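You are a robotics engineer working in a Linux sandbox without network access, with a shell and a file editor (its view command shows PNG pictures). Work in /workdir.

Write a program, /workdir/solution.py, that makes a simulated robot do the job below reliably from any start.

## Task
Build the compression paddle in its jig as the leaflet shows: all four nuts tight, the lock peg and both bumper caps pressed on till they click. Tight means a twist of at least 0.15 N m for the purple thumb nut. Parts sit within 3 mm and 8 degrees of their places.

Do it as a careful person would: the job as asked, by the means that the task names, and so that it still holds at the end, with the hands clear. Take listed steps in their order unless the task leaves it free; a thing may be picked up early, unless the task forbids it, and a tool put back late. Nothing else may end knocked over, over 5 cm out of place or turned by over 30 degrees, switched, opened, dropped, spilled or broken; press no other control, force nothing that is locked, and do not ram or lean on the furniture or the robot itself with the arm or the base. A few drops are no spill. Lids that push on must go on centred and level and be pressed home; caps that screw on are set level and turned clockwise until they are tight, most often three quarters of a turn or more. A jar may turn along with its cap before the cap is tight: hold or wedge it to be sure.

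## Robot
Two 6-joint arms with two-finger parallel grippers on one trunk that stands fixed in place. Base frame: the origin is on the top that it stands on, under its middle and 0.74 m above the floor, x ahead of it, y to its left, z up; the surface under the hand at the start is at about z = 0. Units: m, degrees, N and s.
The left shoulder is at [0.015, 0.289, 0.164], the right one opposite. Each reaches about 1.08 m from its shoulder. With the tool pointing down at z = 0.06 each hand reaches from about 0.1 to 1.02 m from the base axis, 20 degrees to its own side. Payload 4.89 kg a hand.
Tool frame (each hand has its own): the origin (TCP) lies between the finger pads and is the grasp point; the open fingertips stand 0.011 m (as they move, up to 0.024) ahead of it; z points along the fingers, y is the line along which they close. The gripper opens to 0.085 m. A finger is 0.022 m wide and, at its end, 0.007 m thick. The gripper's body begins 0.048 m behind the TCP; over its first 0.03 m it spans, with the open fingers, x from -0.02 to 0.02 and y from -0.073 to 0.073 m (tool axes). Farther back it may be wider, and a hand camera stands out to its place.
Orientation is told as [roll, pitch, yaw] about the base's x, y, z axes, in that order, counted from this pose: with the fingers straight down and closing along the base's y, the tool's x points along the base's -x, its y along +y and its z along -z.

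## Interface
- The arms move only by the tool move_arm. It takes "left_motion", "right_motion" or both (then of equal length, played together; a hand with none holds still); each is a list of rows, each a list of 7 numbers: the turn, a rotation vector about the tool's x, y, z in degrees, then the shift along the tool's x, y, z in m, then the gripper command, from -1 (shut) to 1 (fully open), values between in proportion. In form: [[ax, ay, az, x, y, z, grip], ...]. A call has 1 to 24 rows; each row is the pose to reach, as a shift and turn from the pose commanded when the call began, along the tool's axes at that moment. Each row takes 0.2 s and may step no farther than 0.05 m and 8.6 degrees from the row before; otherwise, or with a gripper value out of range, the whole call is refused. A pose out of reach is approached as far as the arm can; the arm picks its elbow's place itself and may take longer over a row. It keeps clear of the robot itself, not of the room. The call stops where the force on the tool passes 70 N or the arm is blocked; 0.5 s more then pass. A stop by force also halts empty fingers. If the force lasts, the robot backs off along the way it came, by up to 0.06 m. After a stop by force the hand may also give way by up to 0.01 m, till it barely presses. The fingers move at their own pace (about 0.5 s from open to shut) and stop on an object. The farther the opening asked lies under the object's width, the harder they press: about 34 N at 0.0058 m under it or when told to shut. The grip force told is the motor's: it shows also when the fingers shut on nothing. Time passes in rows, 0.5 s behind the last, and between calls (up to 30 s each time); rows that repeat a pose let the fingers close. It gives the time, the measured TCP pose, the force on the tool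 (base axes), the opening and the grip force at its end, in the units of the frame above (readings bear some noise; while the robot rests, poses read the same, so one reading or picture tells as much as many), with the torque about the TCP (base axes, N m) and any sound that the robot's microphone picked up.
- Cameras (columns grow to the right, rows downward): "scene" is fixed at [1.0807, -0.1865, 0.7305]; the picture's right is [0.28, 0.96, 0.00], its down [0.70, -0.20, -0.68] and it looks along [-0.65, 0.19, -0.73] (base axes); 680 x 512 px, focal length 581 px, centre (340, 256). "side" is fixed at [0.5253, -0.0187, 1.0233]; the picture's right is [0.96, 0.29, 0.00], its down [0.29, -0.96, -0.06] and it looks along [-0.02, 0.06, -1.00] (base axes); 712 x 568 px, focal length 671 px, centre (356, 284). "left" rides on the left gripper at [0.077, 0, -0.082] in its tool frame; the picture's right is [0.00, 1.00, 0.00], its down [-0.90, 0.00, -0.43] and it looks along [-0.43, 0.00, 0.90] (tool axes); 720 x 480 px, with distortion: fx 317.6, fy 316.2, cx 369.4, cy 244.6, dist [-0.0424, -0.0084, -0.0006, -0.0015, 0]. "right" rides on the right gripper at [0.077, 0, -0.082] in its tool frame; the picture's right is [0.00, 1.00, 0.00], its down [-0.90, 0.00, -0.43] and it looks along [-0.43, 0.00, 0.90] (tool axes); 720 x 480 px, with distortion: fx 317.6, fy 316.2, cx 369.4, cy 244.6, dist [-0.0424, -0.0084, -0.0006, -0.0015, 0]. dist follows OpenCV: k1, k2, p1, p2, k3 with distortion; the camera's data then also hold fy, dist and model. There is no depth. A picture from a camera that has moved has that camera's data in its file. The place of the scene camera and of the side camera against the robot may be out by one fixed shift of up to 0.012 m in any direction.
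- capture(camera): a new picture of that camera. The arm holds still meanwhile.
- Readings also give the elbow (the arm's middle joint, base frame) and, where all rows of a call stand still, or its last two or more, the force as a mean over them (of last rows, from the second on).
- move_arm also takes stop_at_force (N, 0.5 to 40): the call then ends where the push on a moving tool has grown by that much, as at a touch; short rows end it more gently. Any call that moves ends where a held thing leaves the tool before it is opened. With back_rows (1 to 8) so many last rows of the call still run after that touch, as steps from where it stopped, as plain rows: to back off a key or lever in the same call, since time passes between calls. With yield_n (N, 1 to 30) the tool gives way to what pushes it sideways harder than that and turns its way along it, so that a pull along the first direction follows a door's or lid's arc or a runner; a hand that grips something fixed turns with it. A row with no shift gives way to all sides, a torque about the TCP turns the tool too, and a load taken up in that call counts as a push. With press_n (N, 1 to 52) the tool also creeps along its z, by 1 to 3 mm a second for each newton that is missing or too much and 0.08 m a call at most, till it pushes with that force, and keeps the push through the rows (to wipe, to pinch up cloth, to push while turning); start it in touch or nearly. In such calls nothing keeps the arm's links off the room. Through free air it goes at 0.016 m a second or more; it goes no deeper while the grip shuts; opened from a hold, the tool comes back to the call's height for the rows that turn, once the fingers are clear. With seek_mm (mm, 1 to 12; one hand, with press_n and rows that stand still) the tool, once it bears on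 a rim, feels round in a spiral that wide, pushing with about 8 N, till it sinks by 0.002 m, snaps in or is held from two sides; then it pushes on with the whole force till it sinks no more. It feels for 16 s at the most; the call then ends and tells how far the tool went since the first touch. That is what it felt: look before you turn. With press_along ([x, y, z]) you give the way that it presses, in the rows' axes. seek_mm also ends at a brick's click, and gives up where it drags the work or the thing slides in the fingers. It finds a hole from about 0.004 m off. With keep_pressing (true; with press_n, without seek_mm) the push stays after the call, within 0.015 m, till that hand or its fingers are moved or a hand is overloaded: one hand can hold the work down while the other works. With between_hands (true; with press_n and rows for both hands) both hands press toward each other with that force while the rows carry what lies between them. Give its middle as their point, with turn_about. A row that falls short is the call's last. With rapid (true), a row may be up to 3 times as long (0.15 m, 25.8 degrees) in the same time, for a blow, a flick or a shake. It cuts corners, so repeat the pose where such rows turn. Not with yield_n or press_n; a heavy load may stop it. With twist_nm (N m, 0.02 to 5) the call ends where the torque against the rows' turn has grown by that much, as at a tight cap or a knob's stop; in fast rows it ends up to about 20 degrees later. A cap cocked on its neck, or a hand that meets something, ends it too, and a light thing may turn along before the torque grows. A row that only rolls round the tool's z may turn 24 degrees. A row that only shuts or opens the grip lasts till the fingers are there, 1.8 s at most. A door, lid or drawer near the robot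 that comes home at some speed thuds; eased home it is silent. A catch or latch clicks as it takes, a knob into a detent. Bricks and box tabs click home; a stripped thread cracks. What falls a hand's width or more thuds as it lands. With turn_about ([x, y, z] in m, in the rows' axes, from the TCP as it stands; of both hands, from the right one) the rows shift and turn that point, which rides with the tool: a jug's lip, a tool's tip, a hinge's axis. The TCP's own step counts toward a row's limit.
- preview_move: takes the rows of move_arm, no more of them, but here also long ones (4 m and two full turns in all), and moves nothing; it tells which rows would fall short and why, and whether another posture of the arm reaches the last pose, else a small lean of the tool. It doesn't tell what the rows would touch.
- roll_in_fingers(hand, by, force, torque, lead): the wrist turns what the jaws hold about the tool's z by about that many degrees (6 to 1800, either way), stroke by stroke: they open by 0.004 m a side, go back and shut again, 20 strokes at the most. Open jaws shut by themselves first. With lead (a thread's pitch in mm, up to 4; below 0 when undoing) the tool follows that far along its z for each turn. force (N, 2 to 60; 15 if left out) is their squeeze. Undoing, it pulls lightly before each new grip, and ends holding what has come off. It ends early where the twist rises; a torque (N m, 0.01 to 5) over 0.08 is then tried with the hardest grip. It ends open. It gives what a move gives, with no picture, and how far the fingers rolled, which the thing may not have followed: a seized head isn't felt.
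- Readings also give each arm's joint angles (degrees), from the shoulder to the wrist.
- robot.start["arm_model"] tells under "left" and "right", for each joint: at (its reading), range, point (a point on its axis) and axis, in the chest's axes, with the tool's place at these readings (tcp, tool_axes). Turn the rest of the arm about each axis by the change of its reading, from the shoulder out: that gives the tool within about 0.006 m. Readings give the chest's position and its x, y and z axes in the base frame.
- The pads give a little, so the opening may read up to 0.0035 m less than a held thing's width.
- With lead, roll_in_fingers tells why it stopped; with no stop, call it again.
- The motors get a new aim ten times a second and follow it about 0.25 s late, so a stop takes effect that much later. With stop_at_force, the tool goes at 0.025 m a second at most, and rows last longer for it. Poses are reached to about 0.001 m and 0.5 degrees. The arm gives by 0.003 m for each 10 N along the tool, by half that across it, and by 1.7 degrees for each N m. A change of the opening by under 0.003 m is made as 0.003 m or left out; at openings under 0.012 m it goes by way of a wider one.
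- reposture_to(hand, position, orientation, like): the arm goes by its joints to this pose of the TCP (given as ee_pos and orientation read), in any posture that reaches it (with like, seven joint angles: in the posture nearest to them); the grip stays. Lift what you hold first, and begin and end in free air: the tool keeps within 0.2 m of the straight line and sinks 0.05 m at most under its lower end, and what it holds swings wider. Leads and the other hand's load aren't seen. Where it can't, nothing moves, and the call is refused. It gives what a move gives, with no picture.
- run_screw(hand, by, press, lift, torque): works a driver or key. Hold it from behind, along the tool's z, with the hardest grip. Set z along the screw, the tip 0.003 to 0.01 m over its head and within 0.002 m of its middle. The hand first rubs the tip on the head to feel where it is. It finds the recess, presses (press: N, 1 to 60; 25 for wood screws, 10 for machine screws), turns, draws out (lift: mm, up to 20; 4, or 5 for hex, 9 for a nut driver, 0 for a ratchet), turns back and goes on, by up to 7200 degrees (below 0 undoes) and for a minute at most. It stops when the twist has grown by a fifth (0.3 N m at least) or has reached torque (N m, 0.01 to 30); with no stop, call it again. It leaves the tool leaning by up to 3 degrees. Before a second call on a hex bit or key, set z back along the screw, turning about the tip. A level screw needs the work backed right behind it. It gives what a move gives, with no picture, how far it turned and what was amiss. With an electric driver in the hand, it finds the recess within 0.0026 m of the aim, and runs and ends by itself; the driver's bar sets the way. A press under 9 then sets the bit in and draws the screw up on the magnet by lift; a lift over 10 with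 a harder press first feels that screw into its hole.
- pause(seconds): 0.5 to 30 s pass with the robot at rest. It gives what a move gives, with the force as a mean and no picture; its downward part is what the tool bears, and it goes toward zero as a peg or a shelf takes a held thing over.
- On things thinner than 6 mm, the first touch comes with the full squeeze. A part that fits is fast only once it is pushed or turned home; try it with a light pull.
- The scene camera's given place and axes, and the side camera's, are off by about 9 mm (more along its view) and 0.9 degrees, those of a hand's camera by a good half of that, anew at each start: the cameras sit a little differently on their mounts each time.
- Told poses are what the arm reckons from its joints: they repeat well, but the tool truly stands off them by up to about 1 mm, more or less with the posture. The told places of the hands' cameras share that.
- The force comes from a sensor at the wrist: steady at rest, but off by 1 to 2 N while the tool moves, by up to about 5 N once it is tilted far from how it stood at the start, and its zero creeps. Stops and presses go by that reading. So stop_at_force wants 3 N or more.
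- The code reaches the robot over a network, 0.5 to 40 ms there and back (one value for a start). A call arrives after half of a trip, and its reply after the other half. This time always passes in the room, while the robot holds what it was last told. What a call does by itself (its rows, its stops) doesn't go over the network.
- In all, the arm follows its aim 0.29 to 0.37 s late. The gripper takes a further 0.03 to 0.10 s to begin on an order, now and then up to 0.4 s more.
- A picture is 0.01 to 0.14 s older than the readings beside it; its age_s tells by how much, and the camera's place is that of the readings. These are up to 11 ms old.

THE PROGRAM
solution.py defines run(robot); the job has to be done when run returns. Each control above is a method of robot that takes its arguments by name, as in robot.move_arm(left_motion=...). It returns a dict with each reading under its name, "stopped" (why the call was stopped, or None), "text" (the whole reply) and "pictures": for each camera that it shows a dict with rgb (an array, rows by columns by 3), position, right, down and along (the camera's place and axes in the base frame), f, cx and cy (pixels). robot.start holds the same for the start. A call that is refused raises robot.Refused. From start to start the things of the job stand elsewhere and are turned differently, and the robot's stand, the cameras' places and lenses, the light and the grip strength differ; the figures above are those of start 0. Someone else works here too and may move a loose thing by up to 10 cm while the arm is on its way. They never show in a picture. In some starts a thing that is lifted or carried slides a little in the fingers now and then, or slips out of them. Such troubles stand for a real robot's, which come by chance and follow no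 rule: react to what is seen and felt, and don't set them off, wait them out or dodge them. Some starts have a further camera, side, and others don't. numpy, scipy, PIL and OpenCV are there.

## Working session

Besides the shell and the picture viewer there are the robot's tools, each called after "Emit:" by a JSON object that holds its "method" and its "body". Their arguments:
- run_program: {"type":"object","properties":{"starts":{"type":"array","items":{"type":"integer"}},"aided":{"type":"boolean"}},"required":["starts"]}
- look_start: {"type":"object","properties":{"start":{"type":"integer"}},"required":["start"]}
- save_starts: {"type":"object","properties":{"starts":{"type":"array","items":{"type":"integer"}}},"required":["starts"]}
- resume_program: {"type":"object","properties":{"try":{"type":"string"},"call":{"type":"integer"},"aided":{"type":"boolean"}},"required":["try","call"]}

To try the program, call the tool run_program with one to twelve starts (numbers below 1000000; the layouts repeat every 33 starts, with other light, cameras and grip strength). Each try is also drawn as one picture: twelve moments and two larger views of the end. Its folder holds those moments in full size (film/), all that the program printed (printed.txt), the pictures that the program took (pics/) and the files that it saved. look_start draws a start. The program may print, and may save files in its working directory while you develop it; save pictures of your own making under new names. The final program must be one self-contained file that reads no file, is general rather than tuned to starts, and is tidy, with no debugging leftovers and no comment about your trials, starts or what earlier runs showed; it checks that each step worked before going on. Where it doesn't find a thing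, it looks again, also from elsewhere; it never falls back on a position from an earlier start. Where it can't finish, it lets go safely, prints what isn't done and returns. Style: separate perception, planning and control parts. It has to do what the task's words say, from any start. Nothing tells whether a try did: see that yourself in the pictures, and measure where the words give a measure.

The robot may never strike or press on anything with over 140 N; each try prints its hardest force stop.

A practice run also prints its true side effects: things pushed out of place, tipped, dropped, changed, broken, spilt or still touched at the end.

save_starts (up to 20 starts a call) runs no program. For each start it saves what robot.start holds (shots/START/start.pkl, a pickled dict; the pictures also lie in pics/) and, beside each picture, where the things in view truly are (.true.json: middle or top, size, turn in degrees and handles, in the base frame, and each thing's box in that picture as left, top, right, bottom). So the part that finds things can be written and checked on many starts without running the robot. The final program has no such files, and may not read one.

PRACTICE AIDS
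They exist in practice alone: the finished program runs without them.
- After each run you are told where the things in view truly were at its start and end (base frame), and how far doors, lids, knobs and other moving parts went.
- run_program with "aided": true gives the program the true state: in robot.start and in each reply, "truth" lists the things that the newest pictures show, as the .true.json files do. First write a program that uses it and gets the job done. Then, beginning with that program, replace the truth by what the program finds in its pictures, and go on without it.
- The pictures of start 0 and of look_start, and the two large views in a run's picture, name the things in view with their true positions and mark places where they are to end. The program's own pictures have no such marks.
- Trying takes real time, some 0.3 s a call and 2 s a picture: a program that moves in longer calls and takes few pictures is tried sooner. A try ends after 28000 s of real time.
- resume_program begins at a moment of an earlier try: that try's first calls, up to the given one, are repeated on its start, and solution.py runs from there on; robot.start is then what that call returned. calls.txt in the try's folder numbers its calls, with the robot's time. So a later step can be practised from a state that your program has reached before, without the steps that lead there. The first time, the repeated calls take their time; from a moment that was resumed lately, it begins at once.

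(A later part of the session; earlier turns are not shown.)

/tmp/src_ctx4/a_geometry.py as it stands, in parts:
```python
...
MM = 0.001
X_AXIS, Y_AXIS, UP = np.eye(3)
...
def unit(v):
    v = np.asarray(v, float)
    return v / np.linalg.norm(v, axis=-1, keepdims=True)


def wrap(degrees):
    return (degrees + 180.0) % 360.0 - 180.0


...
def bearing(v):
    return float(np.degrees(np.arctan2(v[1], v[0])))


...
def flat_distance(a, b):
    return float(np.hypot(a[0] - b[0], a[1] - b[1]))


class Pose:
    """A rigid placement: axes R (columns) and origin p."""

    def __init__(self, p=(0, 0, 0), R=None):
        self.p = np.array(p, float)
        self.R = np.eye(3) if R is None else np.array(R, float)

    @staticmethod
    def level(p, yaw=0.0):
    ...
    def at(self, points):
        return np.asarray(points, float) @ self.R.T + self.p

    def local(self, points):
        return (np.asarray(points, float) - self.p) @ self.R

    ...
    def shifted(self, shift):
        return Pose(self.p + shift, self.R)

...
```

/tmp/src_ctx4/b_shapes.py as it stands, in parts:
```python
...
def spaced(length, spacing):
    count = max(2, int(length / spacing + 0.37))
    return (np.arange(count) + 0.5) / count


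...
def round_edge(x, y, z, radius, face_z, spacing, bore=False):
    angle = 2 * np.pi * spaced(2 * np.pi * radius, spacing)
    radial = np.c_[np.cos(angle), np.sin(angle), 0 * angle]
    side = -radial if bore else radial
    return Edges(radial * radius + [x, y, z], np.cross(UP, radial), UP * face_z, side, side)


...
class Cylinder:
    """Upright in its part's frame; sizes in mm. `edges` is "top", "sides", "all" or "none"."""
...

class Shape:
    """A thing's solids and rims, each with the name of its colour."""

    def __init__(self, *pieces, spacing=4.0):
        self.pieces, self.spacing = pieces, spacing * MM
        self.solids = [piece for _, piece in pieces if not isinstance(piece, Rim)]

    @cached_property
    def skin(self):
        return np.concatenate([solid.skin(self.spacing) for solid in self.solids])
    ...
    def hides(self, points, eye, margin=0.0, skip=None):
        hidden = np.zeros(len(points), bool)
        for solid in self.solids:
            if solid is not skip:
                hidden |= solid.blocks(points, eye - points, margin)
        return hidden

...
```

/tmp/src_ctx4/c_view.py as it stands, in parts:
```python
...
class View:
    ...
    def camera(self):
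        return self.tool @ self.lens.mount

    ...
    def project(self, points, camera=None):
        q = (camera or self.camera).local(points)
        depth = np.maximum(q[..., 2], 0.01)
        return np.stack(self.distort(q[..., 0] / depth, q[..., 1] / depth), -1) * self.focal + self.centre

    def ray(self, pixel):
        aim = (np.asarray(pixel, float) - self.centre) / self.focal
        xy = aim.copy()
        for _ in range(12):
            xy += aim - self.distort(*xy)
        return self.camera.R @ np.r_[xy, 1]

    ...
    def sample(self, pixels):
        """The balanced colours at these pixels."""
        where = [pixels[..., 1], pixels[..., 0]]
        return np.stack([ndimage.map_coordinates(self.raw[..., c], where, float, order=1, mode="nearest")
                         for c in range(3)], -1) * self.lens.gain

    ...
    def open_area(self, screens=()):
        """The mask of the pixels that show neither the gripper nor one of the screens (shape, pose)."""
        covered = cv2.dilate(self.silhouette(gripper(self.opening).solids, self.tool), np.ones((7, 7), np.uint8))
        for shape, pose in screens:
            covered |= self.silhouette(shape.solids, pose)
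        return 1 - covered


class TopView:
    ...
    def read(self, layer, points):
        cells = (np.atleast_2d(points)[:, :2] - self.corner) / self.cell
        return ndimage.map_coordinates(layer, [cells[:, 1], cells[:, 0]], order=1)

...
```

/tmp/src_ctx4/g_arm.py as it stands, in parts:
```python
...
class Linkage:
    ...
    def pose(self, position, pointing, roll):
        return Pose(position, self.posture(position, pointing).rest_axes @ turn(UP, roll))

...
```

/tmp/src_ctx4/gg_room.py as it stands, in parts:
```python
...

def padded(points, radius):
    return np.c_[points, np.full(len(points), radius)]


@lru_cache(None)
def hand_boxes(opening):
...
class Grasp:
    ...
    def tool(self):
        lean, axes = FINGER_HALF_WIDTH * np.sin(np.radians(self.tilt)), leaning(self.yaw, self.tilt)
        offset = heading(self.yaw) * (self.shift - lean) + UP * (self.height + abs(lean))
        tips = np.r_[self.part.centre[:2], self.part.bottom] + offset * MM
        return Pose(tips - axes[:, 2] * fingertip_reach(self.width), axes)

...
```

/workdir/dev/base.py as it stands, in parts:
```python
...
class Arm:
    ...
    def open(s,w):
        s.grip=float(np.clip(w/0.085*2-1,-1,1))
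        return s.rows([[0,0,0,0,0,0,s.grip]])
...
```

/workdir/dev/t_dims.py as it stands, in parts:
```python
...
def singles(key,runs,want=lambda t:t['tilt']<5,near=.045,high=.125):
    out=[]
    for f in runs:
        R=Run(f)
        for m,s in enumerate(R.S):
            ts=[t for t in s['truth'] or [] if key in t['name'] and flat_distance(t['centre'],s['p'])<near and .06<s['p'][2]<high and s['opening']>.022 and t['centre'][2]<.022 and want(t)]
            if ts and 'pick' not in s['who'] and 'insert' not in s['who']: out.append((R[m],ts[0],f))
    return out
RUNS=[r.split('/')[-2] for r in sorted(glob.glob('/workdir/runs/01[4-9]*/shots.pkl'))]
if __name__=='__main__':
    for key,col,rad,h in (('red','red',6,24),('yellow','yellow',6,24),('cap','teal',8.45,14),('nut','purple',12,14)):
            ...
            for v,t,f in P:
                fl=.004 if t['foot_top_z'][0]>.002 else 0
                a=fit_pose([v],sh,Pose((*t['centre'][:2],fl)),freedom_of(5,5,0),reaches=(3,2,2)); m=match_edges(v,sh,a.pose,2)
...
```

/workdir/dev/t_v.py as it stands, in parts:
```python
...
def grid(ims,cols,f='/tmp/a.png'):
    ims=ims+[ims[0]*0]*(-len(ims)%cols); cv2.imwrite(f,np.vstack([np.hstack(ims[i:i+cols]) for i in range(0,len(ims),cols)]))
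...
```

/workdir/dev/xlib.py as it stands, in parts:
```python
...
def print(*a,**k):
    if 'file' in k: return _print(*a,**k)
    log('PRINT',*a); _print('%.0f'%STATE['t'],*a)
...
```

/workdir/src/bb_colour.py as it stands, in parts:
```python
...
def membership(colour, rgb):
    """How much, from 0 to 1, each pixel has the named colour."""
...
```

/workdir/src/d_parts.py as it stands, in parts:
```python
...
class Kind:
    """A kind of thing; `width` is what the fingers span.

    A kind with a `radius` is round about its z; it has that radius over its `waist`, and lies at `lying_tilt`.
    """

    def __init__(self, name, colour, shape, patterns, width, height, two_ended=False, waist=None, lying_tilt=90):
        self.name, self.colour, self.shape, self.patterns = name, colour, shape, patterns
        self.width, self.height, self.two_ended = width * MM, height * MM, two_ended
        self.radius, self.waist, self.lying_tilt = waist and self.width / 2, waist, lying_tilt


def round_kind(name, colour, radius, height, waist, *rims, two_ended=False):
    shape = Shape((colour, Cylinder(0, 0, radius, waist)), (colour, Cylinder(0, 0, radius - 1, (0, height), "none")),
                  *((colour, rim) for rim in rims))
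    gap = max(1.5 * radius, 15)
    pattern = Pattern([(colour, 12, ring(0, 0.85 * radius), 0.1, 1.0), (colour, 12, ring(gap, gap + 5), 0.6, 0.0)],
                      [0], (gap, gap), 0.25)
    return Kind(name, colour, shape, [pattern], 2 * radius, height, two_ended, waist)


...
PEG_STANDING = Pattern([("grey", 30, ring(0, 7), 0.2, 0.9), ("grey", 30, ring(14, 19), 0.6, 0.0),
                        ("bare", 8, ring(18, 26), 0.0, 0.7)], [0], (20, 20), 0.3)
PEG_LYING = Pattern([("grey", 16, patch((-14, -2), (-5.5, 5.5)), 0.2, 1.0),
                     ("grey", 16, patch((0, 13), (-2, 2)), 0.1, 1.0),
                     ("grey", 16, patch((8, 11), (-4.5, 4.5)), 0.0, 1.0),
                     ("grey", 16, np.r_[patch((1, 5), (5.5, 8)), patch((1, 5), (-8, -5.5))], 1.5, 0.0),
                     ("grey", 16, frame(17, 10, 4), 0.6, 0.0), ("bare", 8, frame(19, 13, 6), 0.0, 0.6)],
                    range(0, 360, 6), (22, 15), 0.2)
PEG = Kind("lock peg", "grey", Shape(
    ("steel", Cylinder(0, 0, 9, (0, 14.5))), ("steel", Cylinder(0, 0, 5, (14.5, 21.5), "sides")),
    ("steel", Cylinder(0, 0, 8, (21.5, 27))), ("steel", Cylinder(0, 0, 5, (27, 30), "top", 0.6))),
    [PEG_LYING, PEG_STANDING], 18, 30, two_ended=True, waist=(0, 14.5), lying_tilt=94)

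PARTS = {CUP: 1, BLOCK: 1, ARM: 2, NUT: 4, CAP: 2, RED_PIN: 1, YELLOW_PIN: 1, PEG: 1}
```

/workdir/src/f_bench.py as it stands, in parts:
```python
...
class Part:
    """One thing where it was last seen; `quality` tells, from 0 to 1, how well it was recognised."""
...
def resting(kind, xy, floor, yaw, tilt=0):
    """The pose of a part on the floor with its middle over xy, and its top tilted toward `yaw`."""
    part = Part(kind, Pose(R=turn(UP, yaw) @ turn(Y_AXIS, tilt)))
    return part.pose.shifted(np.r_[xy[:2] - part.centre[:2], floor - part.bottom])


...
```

View /tmp/a.png

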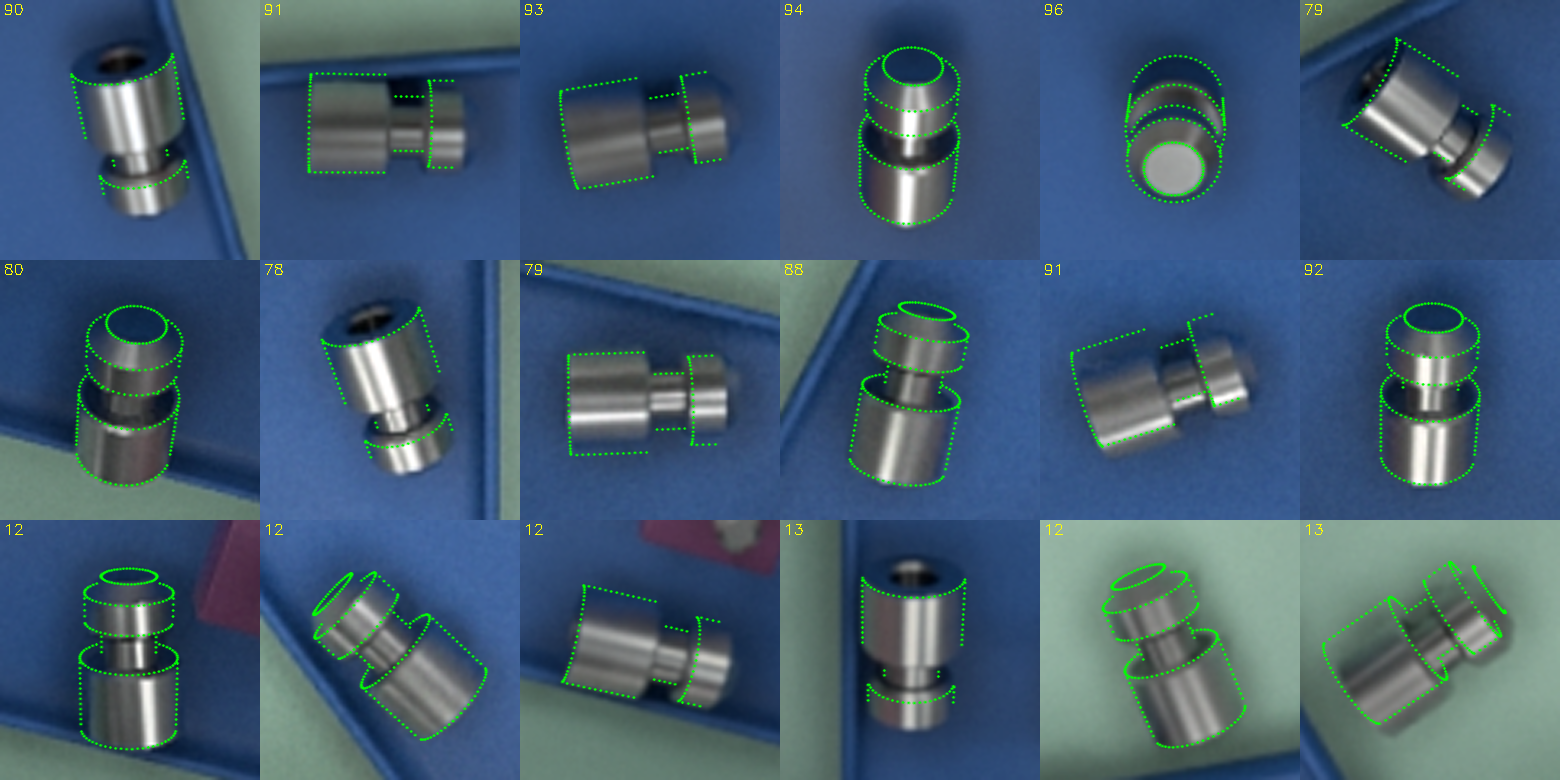

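```bash
cd /workdir && python3 - <<'E'
p='/workdir/src/b_shapes.py'; s=open(p).read()
s=s.replace('''class Shape:
''','''def turned_surface(profile, spacing=1.0):
    """Points, normals and areas on the surface whose profile runs through these radii and heights (mm)."""
    rows = []
    for a, b in zip(np.array(profile[:-1], float), np.array(profile[1:], float)):
        length, (outward, upward) = np.linalg.norm(b - a), unit(b - a)
        shares = spaced(length, spacing)
        for radius, z in a + np.outer(shares, b - a):
            radial = round_edge(0, 0, 0, 1, 1, spacing / radius).point
            area = 2 * np.pi * radius * length / (len(radial) * len(shares)) * MM ** 2
            rows.append(padded(np.c_[(radial * radius + UP * z) * MM, radial * upward - UP * outward], area))
    return np.split(np.concatenate(rows), [3, 6], axis=1)


class Shape:
''')
open(p,'w').write(s)
p='/workdir/src/gg_room.py'; s=open(p).read()
s=s.replace('''def padded(points, radius):
    return np.c_[points, np.full(len(points), radius)]


''','')
open(p,'w').write(s)
p='/workdir/src/a_geometry.py'; s=open(p).read()
s=s.replace('''class Pose:''','''def padded(rows, value):
    return np.c_[rows, np.full(len(rows), value)]


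class Pose:''')
open(p,'w').write(s)
p='/workdir/src/d_parts.py'; s=open(p).read()
s=s.replace('''    A kind with a `radius` is round about its z; it has that radius over its `waist`, and lies at `lying_tilt`.
    """

    def __init__(self, name, colour, shape, patterns, width, height, two_ended=False, waist=None, lying_tilt=90):
        self.name, self.colour, self.shape, self.patterns = name, colour, shape, patterns
        self.width, self.height, self.two_ended = width * MM, height * MM, two_ended
        self.radius, self.waist, self.lying_tilt = waist and self.width / 2, waist, lying_tilt


def round_kind(name, colour, radius, height, waist, *rims, two_ended=False):
    shape = Shape((colour, Cylinder(0, 0, radius, waist)), (colour, Cylinder(0, 0, radius - 1, (0, height), "none")),
                  *((colour, rim) for rim in rims))
''','''    A kind with a `profile` is round about its z: it has a `radius`, is that thick over the heights of its `waist`,
    and lies on its side at `lying_tilt`.
    """

    def __init__(self, name, colour, shape, patterns, width, height, two_ended=False, profile=None, lying_tilt=90):
        self.name, self.colour, self.shape, self.patterns = name, colour, shape, patterns
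        self.width, self.height, self.two_ended, self.radius = width * MM, height * MM, two_ended, None
        if profile:
            self.radius, self.surface, self.lying_tilt = self.width / 2, turned_surface(profile), lying_tilt
            self.waist = np.linspace(*(z * MM for radius, z in profile if radius == width / 2), 15)


def round_kind(name, colour, radius, height, waist, *rims, two_ended=False):
    shape = Shape((colour, Cylinder(0, 0, radius, waist)), (colour, Cylinder(0, 0, radius - 1, (0, height), "none")),
                  *((colour, rim) for rim in rims))
    profile = [(0, 0), (radius - 1, 0), *((radius, z) for z in waist), (radius - 1, height), (0, height)]
''')
s=s.replace("2 * radius, height, two_ended, waist)","2 * radius, height, two_ended, profile)")
s=s.replace('''    [PEG_LYING, PEG_STANDING], 18, 30, two_ended=True, waist=(0, 14.5), lying_tilt=94)
''','''    [PEG_LYING, PEG_STANDING], 18, 30, two_ended=True, lying_tilt=94,
    profile=[(0, 0), (9, 0), (9, 14.5), (5, 14.5), (5, 21.5), (8, 21.5), (8, 27), (5, 30), (0, 30)])
PEG_BORE = 4.1 * MM
''')
open(p,'w').write(s)
E
cat > dev/t_peg3.py <<'E'
from t_dims import *
class Blob:
    """The patch of a round part's own colour round a point of a picture, in a window with half pixels."""

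    def __init__(self, view, kind, point):
        self.view, self.kind = view, kind
        size = int(0.03 * view.focal[0] / np.linalg.norm(view.camera.p - point))
        self.corner = np.round(view.project(point)) - size
        pixels = np.stack(np.meshgrid(*[np.arange(0, 2 * size, 0.5)] * 2), -1) + self.corner
        rgb = view.sample(pixels)
        seen = (SHINE(rgb) if kind is PEG else membership(kind.colour, rgb)) > 0.5
        seen &= ndimage.map_coordinates(view.open_area(), [pixels[..., 1], pixels[..., 0]], order=0) > 0
        labels, _ = ndimage.label(ndimage.binary_dilation(seen, iterations=max(1, size // 12)))
        near = labels[seen & (np.linalg.norm(pixels - self.corner - size, axis=-1) < 0.4 * size)]
        self.mask = ndimage.binary_fill_holes(seen & (labels == np.bincount(near, minlength=1).argmax()))
        self.middle = pixels[self.mask].mean(0) if self.mask.any() else self.corner + size

    def expected(self, pose):
        points, normals, areas = self.kind.surface
        eye = pose.local(self.view.camera.p)
        sight = unit(eye - points)
        facing = (normals * sight).sum(1)
        shown = facing > 0
        if self.kind is PEG:
            start, mirrored = points + 0.3 * MM * normals, 2 * facing[:, None] * normals - sight
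            bore = (points[:, 2] < MM) & (np.hypot(*points.T[:2]) < PEG_BORE)
            shown &= bore | (mirrored @ pose.R[2] > HOR) & ~PEG.shape.hides(start, start + mirrored)
            shown &= ~PEG.shape.hides(start, eye)
        world = pose.at(points[shown])
        q = self.view.camera.local(world)
        return world, (areas[:, 0] * facing)[shown] * self.view.focal.prod() * np.linalg.norm(q, axis=1) / q[:, 2] ** 3

    def match(self, pose):
        world, areas = self.expected(pose)
        eye, sight = self.view.camera.p, self.view.ray(self.middle)
        middle = np.average(world, 0, areas)
        shift = eye + sight * (middle[2] - eye[2]) / sight[2] - middle
        cells = 2 * (self.view.project(world + shift) - self.corner)
        common = areas @ ndimage.map_coordinates(self.mask, cells.T[::-1], float, order=1)
        return common / (areas.sum() + self.mask.sum() / 4 - common), pose.shifted(shift)
def SHINE(rgb): return 1-membership('table',rgb)-membership('blue',rgb)
HOR=0.05
def best(v,kind,xy,fl):
    b=Blob(v,kind,np.r_[xy[:2],fl+.012]); out=[b.match(resting(kind,xy,fl,0,t)) for t in (0,180)]
    l=sorted(((b.match(resting(kind,xy,fl,y,kind.lying_tilt)),y) for y in range(0,360,10)),key=lambda r:-r[0][0]); y0=l[0][1]
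    rev=max(r[0][0] for r in l if abs(wrap(r[1]-y0))>60)
    out.append(max((b.match(resting(kind,xy,fl,y0+d,kind.lying_tilt)) for d in range(-8,9,2)),key=lambda r:r[0]))
    return b,out,rev
if __name__=='__main__':
    import time
    P=singles('peg',RUNS,lambda t:True,.03); sel=[];seen=set()
    for v,t,f in P:
        k=(f,round(t['centre'][0]*50),round(bearing(v.tool.R[:,0])/40),t['tilt']>45)
        if k not in seen: seen.add(k); sel.append((v,t,f))
    ims=[]
    for v,t,f in sel:
        fl=.004 if t['centre'][2]>.011 and t['tilt']>45 or t['foot_top_z'][0]>.002 else 0; t0=time.time()
        b,out,rev=best(v,PEG,np.array(t['centre']),fl); sc,po=max(out,key=lambda r:r[0])
        print(f,v.n,t['tilt'],np.array([o[0] for o in out]),'rev %.2f'%rev,(Part(PEG,po).centre-t['centre'])[:2]*1000,'yaw %.0f'%bearing(po.R[:,2]),'%.2fs'%(time.time()-t0))
        im=np.repeat(b.mask[...,None]*np.uint8(120),3,2); im=cv2.resize(im,(260,260)); k=260/b.mask.shape[0]
        for p in (v.project(b.expected(po)[0])-b.corner)*2*k: cv2.circle(im,(int(p[0]),int(p[1])),1,(0,255,0),-1)
        ims.append(im)
    grid(ims[:27:2]+ims[19:23],6)
E
cd dev; python3 t_peg3.py
```

```text
014_start0 90 94 [0.42 0.51 0.64] rev 0.56 [0.03 1.47] yaw 40 0.11s
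014_start0 91 94 [0.41 0.49 0.82] rev 0.66 [-0.6   1.19] yaw 44 0.10s
014_start0 93 94 [0.43 0.47 0.89] rev 0.58 [-0.21  0.25] yaw 36 0.10s
014_start0 94 94 [0.32 0.32 0.72] rev 0.54 [-0.15  0.46] yaw 38 0.11s
014_start0 96 0 [0.44 0.65 0.45] rev 0.42 [-5.17 -1.  ] yaw 0 0.10s
014_start1 79 94 [0.39 0.48 0.73] rev 0.61 [0.66 0.8 ] yaw -24 0.10s
014_start1 80 94 [0.32 0.33 0.72] rev 0.52 [0.24 0.48] yaw -24 0.11s
014_start5 78 94 [0.43 0.51 0.66] rev 0.61 [0.34 1.45] yaw 60 0.11s
014_start5 79 94 [0.28 0.5  0.8 ] rev 0.64 [-0.05  0.71] yaw 66 0.11s
014_start5 88 94 [0.31 0.42 0.73] rev 0.56 [-0.64  1.95] yaw 68 0.11s
014_start5 91 94 [0.4  0.45 0.82] rev 0.58 [-0.16  0.62] yaw 58 0.11s
014_start5 92 94 [0.31 0.36 0.75] rev 0.55 [0.07 1.33] yaw 64 0.09s
015_start1 12 94 [0.34 0.42 0.78] rev 0.51 [-0.77  0.7 ] yaw -26 0.10s
015_start5 12 94 [0.37 0.43 0.72] rev 0.62 [0.84 1.46] yaw 54 0.10s
019_start21 12 94 [0.37 0.5  0.71] rev 0.65 [-1.42 -0.17] yaw -132 0.10s
019_start21 13 94 [0.42 0.52 0.64] rev 0.56 [-0.78  0.15] yaw -138 0.10s
019_start7 12 94 [0.34 0.41 0.83] rev 0.57 [0.07 0.9 ] yaw 52 0.10s
019_start7 13 94 [0.38 0.42 0.82] rev 0.58 [0.02 1.11] yaw 52 0.11s
019_start7 26 94 [0.34 0.41 0.82] rev 0.57 [ 0.09 -0.01] yaw 50 0.11s
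019_start7 48 0 [0.46 0.65 0.45] rev 0.44 [-3.19  3.3 ] yaw 0 0.10s
019_start7 49 0 [0.49 0.62 0.46] rev 0.43 [-3.82 -2.28] yaw 0 0.10s
019_start9 12 94 [0.42 0.49 0.77] rev 0.61 [-1.23 -0.71] yaw -170 0.10s
019_start9 13 94 [0.4  0.45 0.83] rev 0.60 [-1.73 -0.27] yaw -172 0.10s
019_start9 16 94 [0.32 0.41 0.78] rev 0.61 [-1.66  0.78] yaw -168 0.10s
019_start9 20 94 [0.42 0.46 0.89] rev 0.56 [-0.88  0.69] yaw -164 0.10s
019_start9 24 94 [0.39 0.44 0.78] rev 0.59 [-1.13  0.51] yaw 146 0.10s
019_start9 34 94 [0.33 0.41 0.78] rev 0.61 [-1.65  0.24] yaw 178 0.10s
```

View /tmp/a.png

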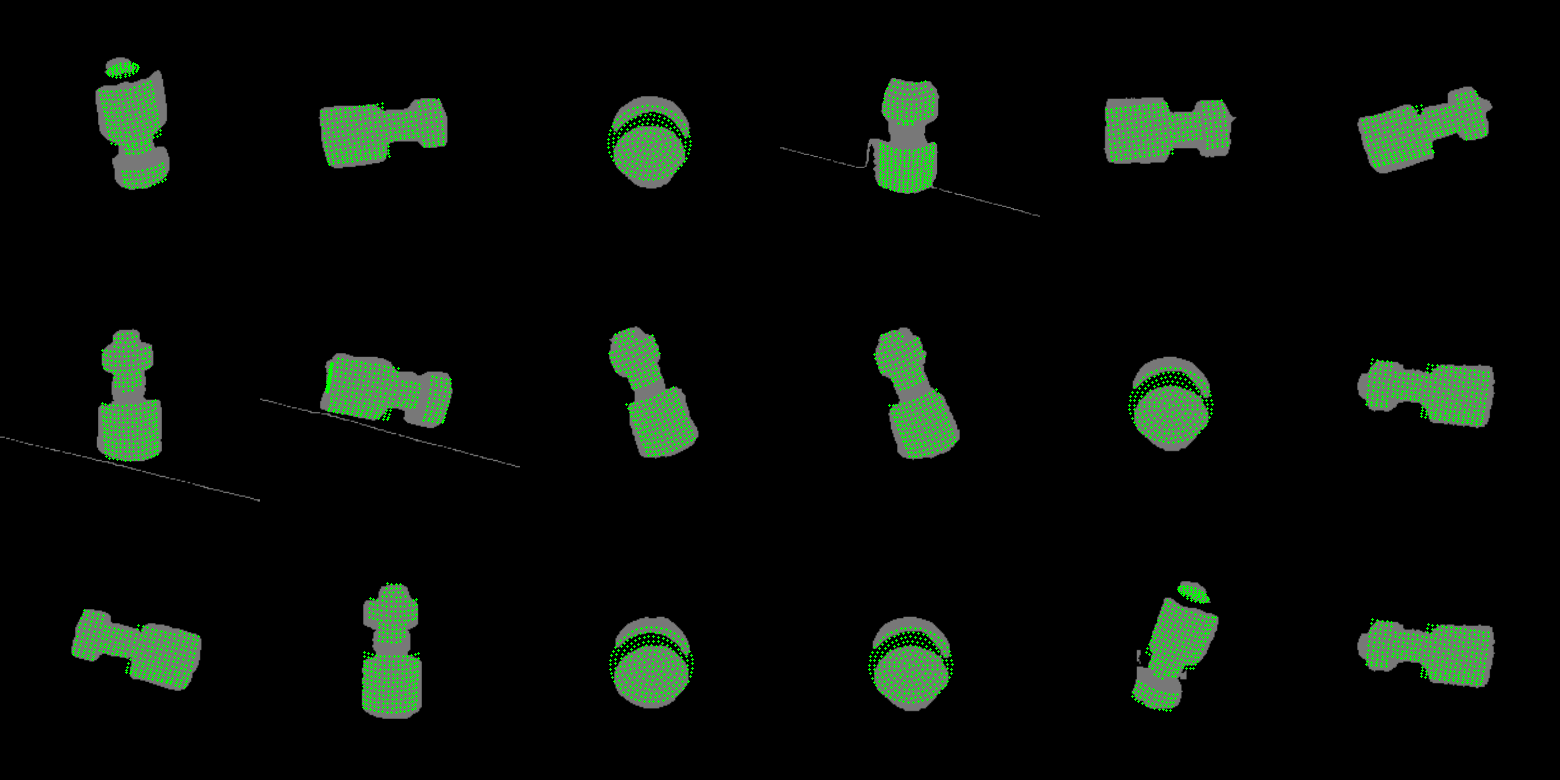

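```bash
cd /workdir/dev && sed -i 's/shown &= bore | (mirrored @ pose.R\[2\] > HOR) & ~PEG.shape.hides(start, start + mirrored)/shown \&= bore | (mirrored @ pose.R[2] > HOR)/; s/^        seen &= ndimage.map_coordinates(view.open_area()/        seen = ndimage.binary_opening(seen, iterations=2)\n&/' t_peg3.py && cat > t_peg4.py <<'E'
import t_peg3
from t_peg3 import *
P=singles('peg',RUNS,lambda t:True,.03); sel=[];seen=set()
for v,t,f in P:
    k=(f,round(t['centre'][0]*50),round(bearing(v.tool.R[:,0])/40),t['tilt']>45)
    if k not in seen: seen.add(k); sel.append((v,t,f))
for cone,rt in ((27,5),(28,5),(27.5,5),(28,5.5)):
  for hor in (-.2,-.08,.05):
    t_peg3.HOR=hor; PEG.surface=turned_surface([(0, 0), (9, 0), (9, 14.5), (5, 14.5), (5, 21.5), (8, 21.5), (8, cone), (rt, 30), (0, 30)]); L=[];S=[]
    for v,t,f in sel:
        fl=.004 if t['centre'][2]>.011 and t['tilt']>45 or t['foot_top_z'][0]>.002 else 0
        b,out,rev=best(v,PEG,np.array(t['centre']),fl)
        if t['tilt']>45: d=(Part(PEG,out[2][1]).centre-t['centre'])*1000; L.append((out[2][0],out[2][0]-rev,out[2][0]-max(out[0][0],out[1][0]),np.hypot(*d[:2]),d@out[2][1].R[:,2]))
        else: S.append((out[0][0],out[1][0],out[2][0],flat_distance(out[0][1].p,t['centre'])*1000))
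    print(cone,rt,hor,'lying mean',np.mean(L,0),'min',np.min(L,0)[:3],'max',np.max(L,0)[3].round(1),'standing',np.mean(S,0))
E
python3 t_peg4.py
```

```text
27 5 -0.2 lying mean [0.86 0.24 0.4  0.76 0.26] min [0.75 0.09 0.24] max 1.3 standing [0.84 0.57 0.49 0.39]
27 5 -0.08 lying mean [0.86 0.23 0.39 0.81 0.45] min [0.72 0.09 0.19] max 1.4 standing [0.81 0.57 0.49 0.54]
27 5 0.05 lying mean [0.81 0.19 0.34 0.95 0.71] min [0.69 0.06 0.14] max 1.8 standing [0.75 0.57 0.47 0.74]
28 5 -0.2 lying mean [0.85 0.23 0.38 0.79 0.37] min [0.78 0.13 0.23] max 1.8 standing [0.85 0.57 0.49 1.05]
28 5 -0.08 lying mean [0.84 0.22 0.37 0.91 0.49] min [0.74 0.13 0.21] max 1.9 standing [0.9  0.57 0.49 0.8 ]
28 5 0.05 lying mean [0.8  0.19 0.34 1.02 0.66] min [0.71 0.1  0.19] max 2.3 standing [0.85 0.57 0.49 0.33]
27.5 5 -0.2 lying mean [0.87 0.24 0.4  0.74 0.3 ] min [0.77 0.11 0.25] max 1.4 standing [0.86 0.57 0.49 0.35]
27.5 5 -0.08 lying mean [0.85 0.23 0.39 0.86 0.5 ] min [0.73 0.12 0.21] max 1.9 standing [0.84 0.57 0.48 0.37]
27.5 5 0.05 lying mean [0.79 0.18 0.33 1.1  0.83] min [0.7  0.08 0.18] max 2.6 standing [0.81 0.57 0.49 0.46]
28 5.5 -0.2 lying mean [0.87 0.24 0.4  0.73 0.19] min [0.78 0.12 0.26] max 1.4 standing [0.9  0.57 0.49 0.64]
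28 5.5 -0.08 lying mean [0.85 0.23 0.38 0.79 0.34] min [0.74 0.13 0.22] max 1.6 standing [0.88 0.57 0.48 0.38]
28 5.5 0.05 lying mean [0.8  0.19 0.34 0.98 0.61] min [0.71 0.1  0.19] max 2.3 standing [0.87 0.57 0.49 0.33]
```

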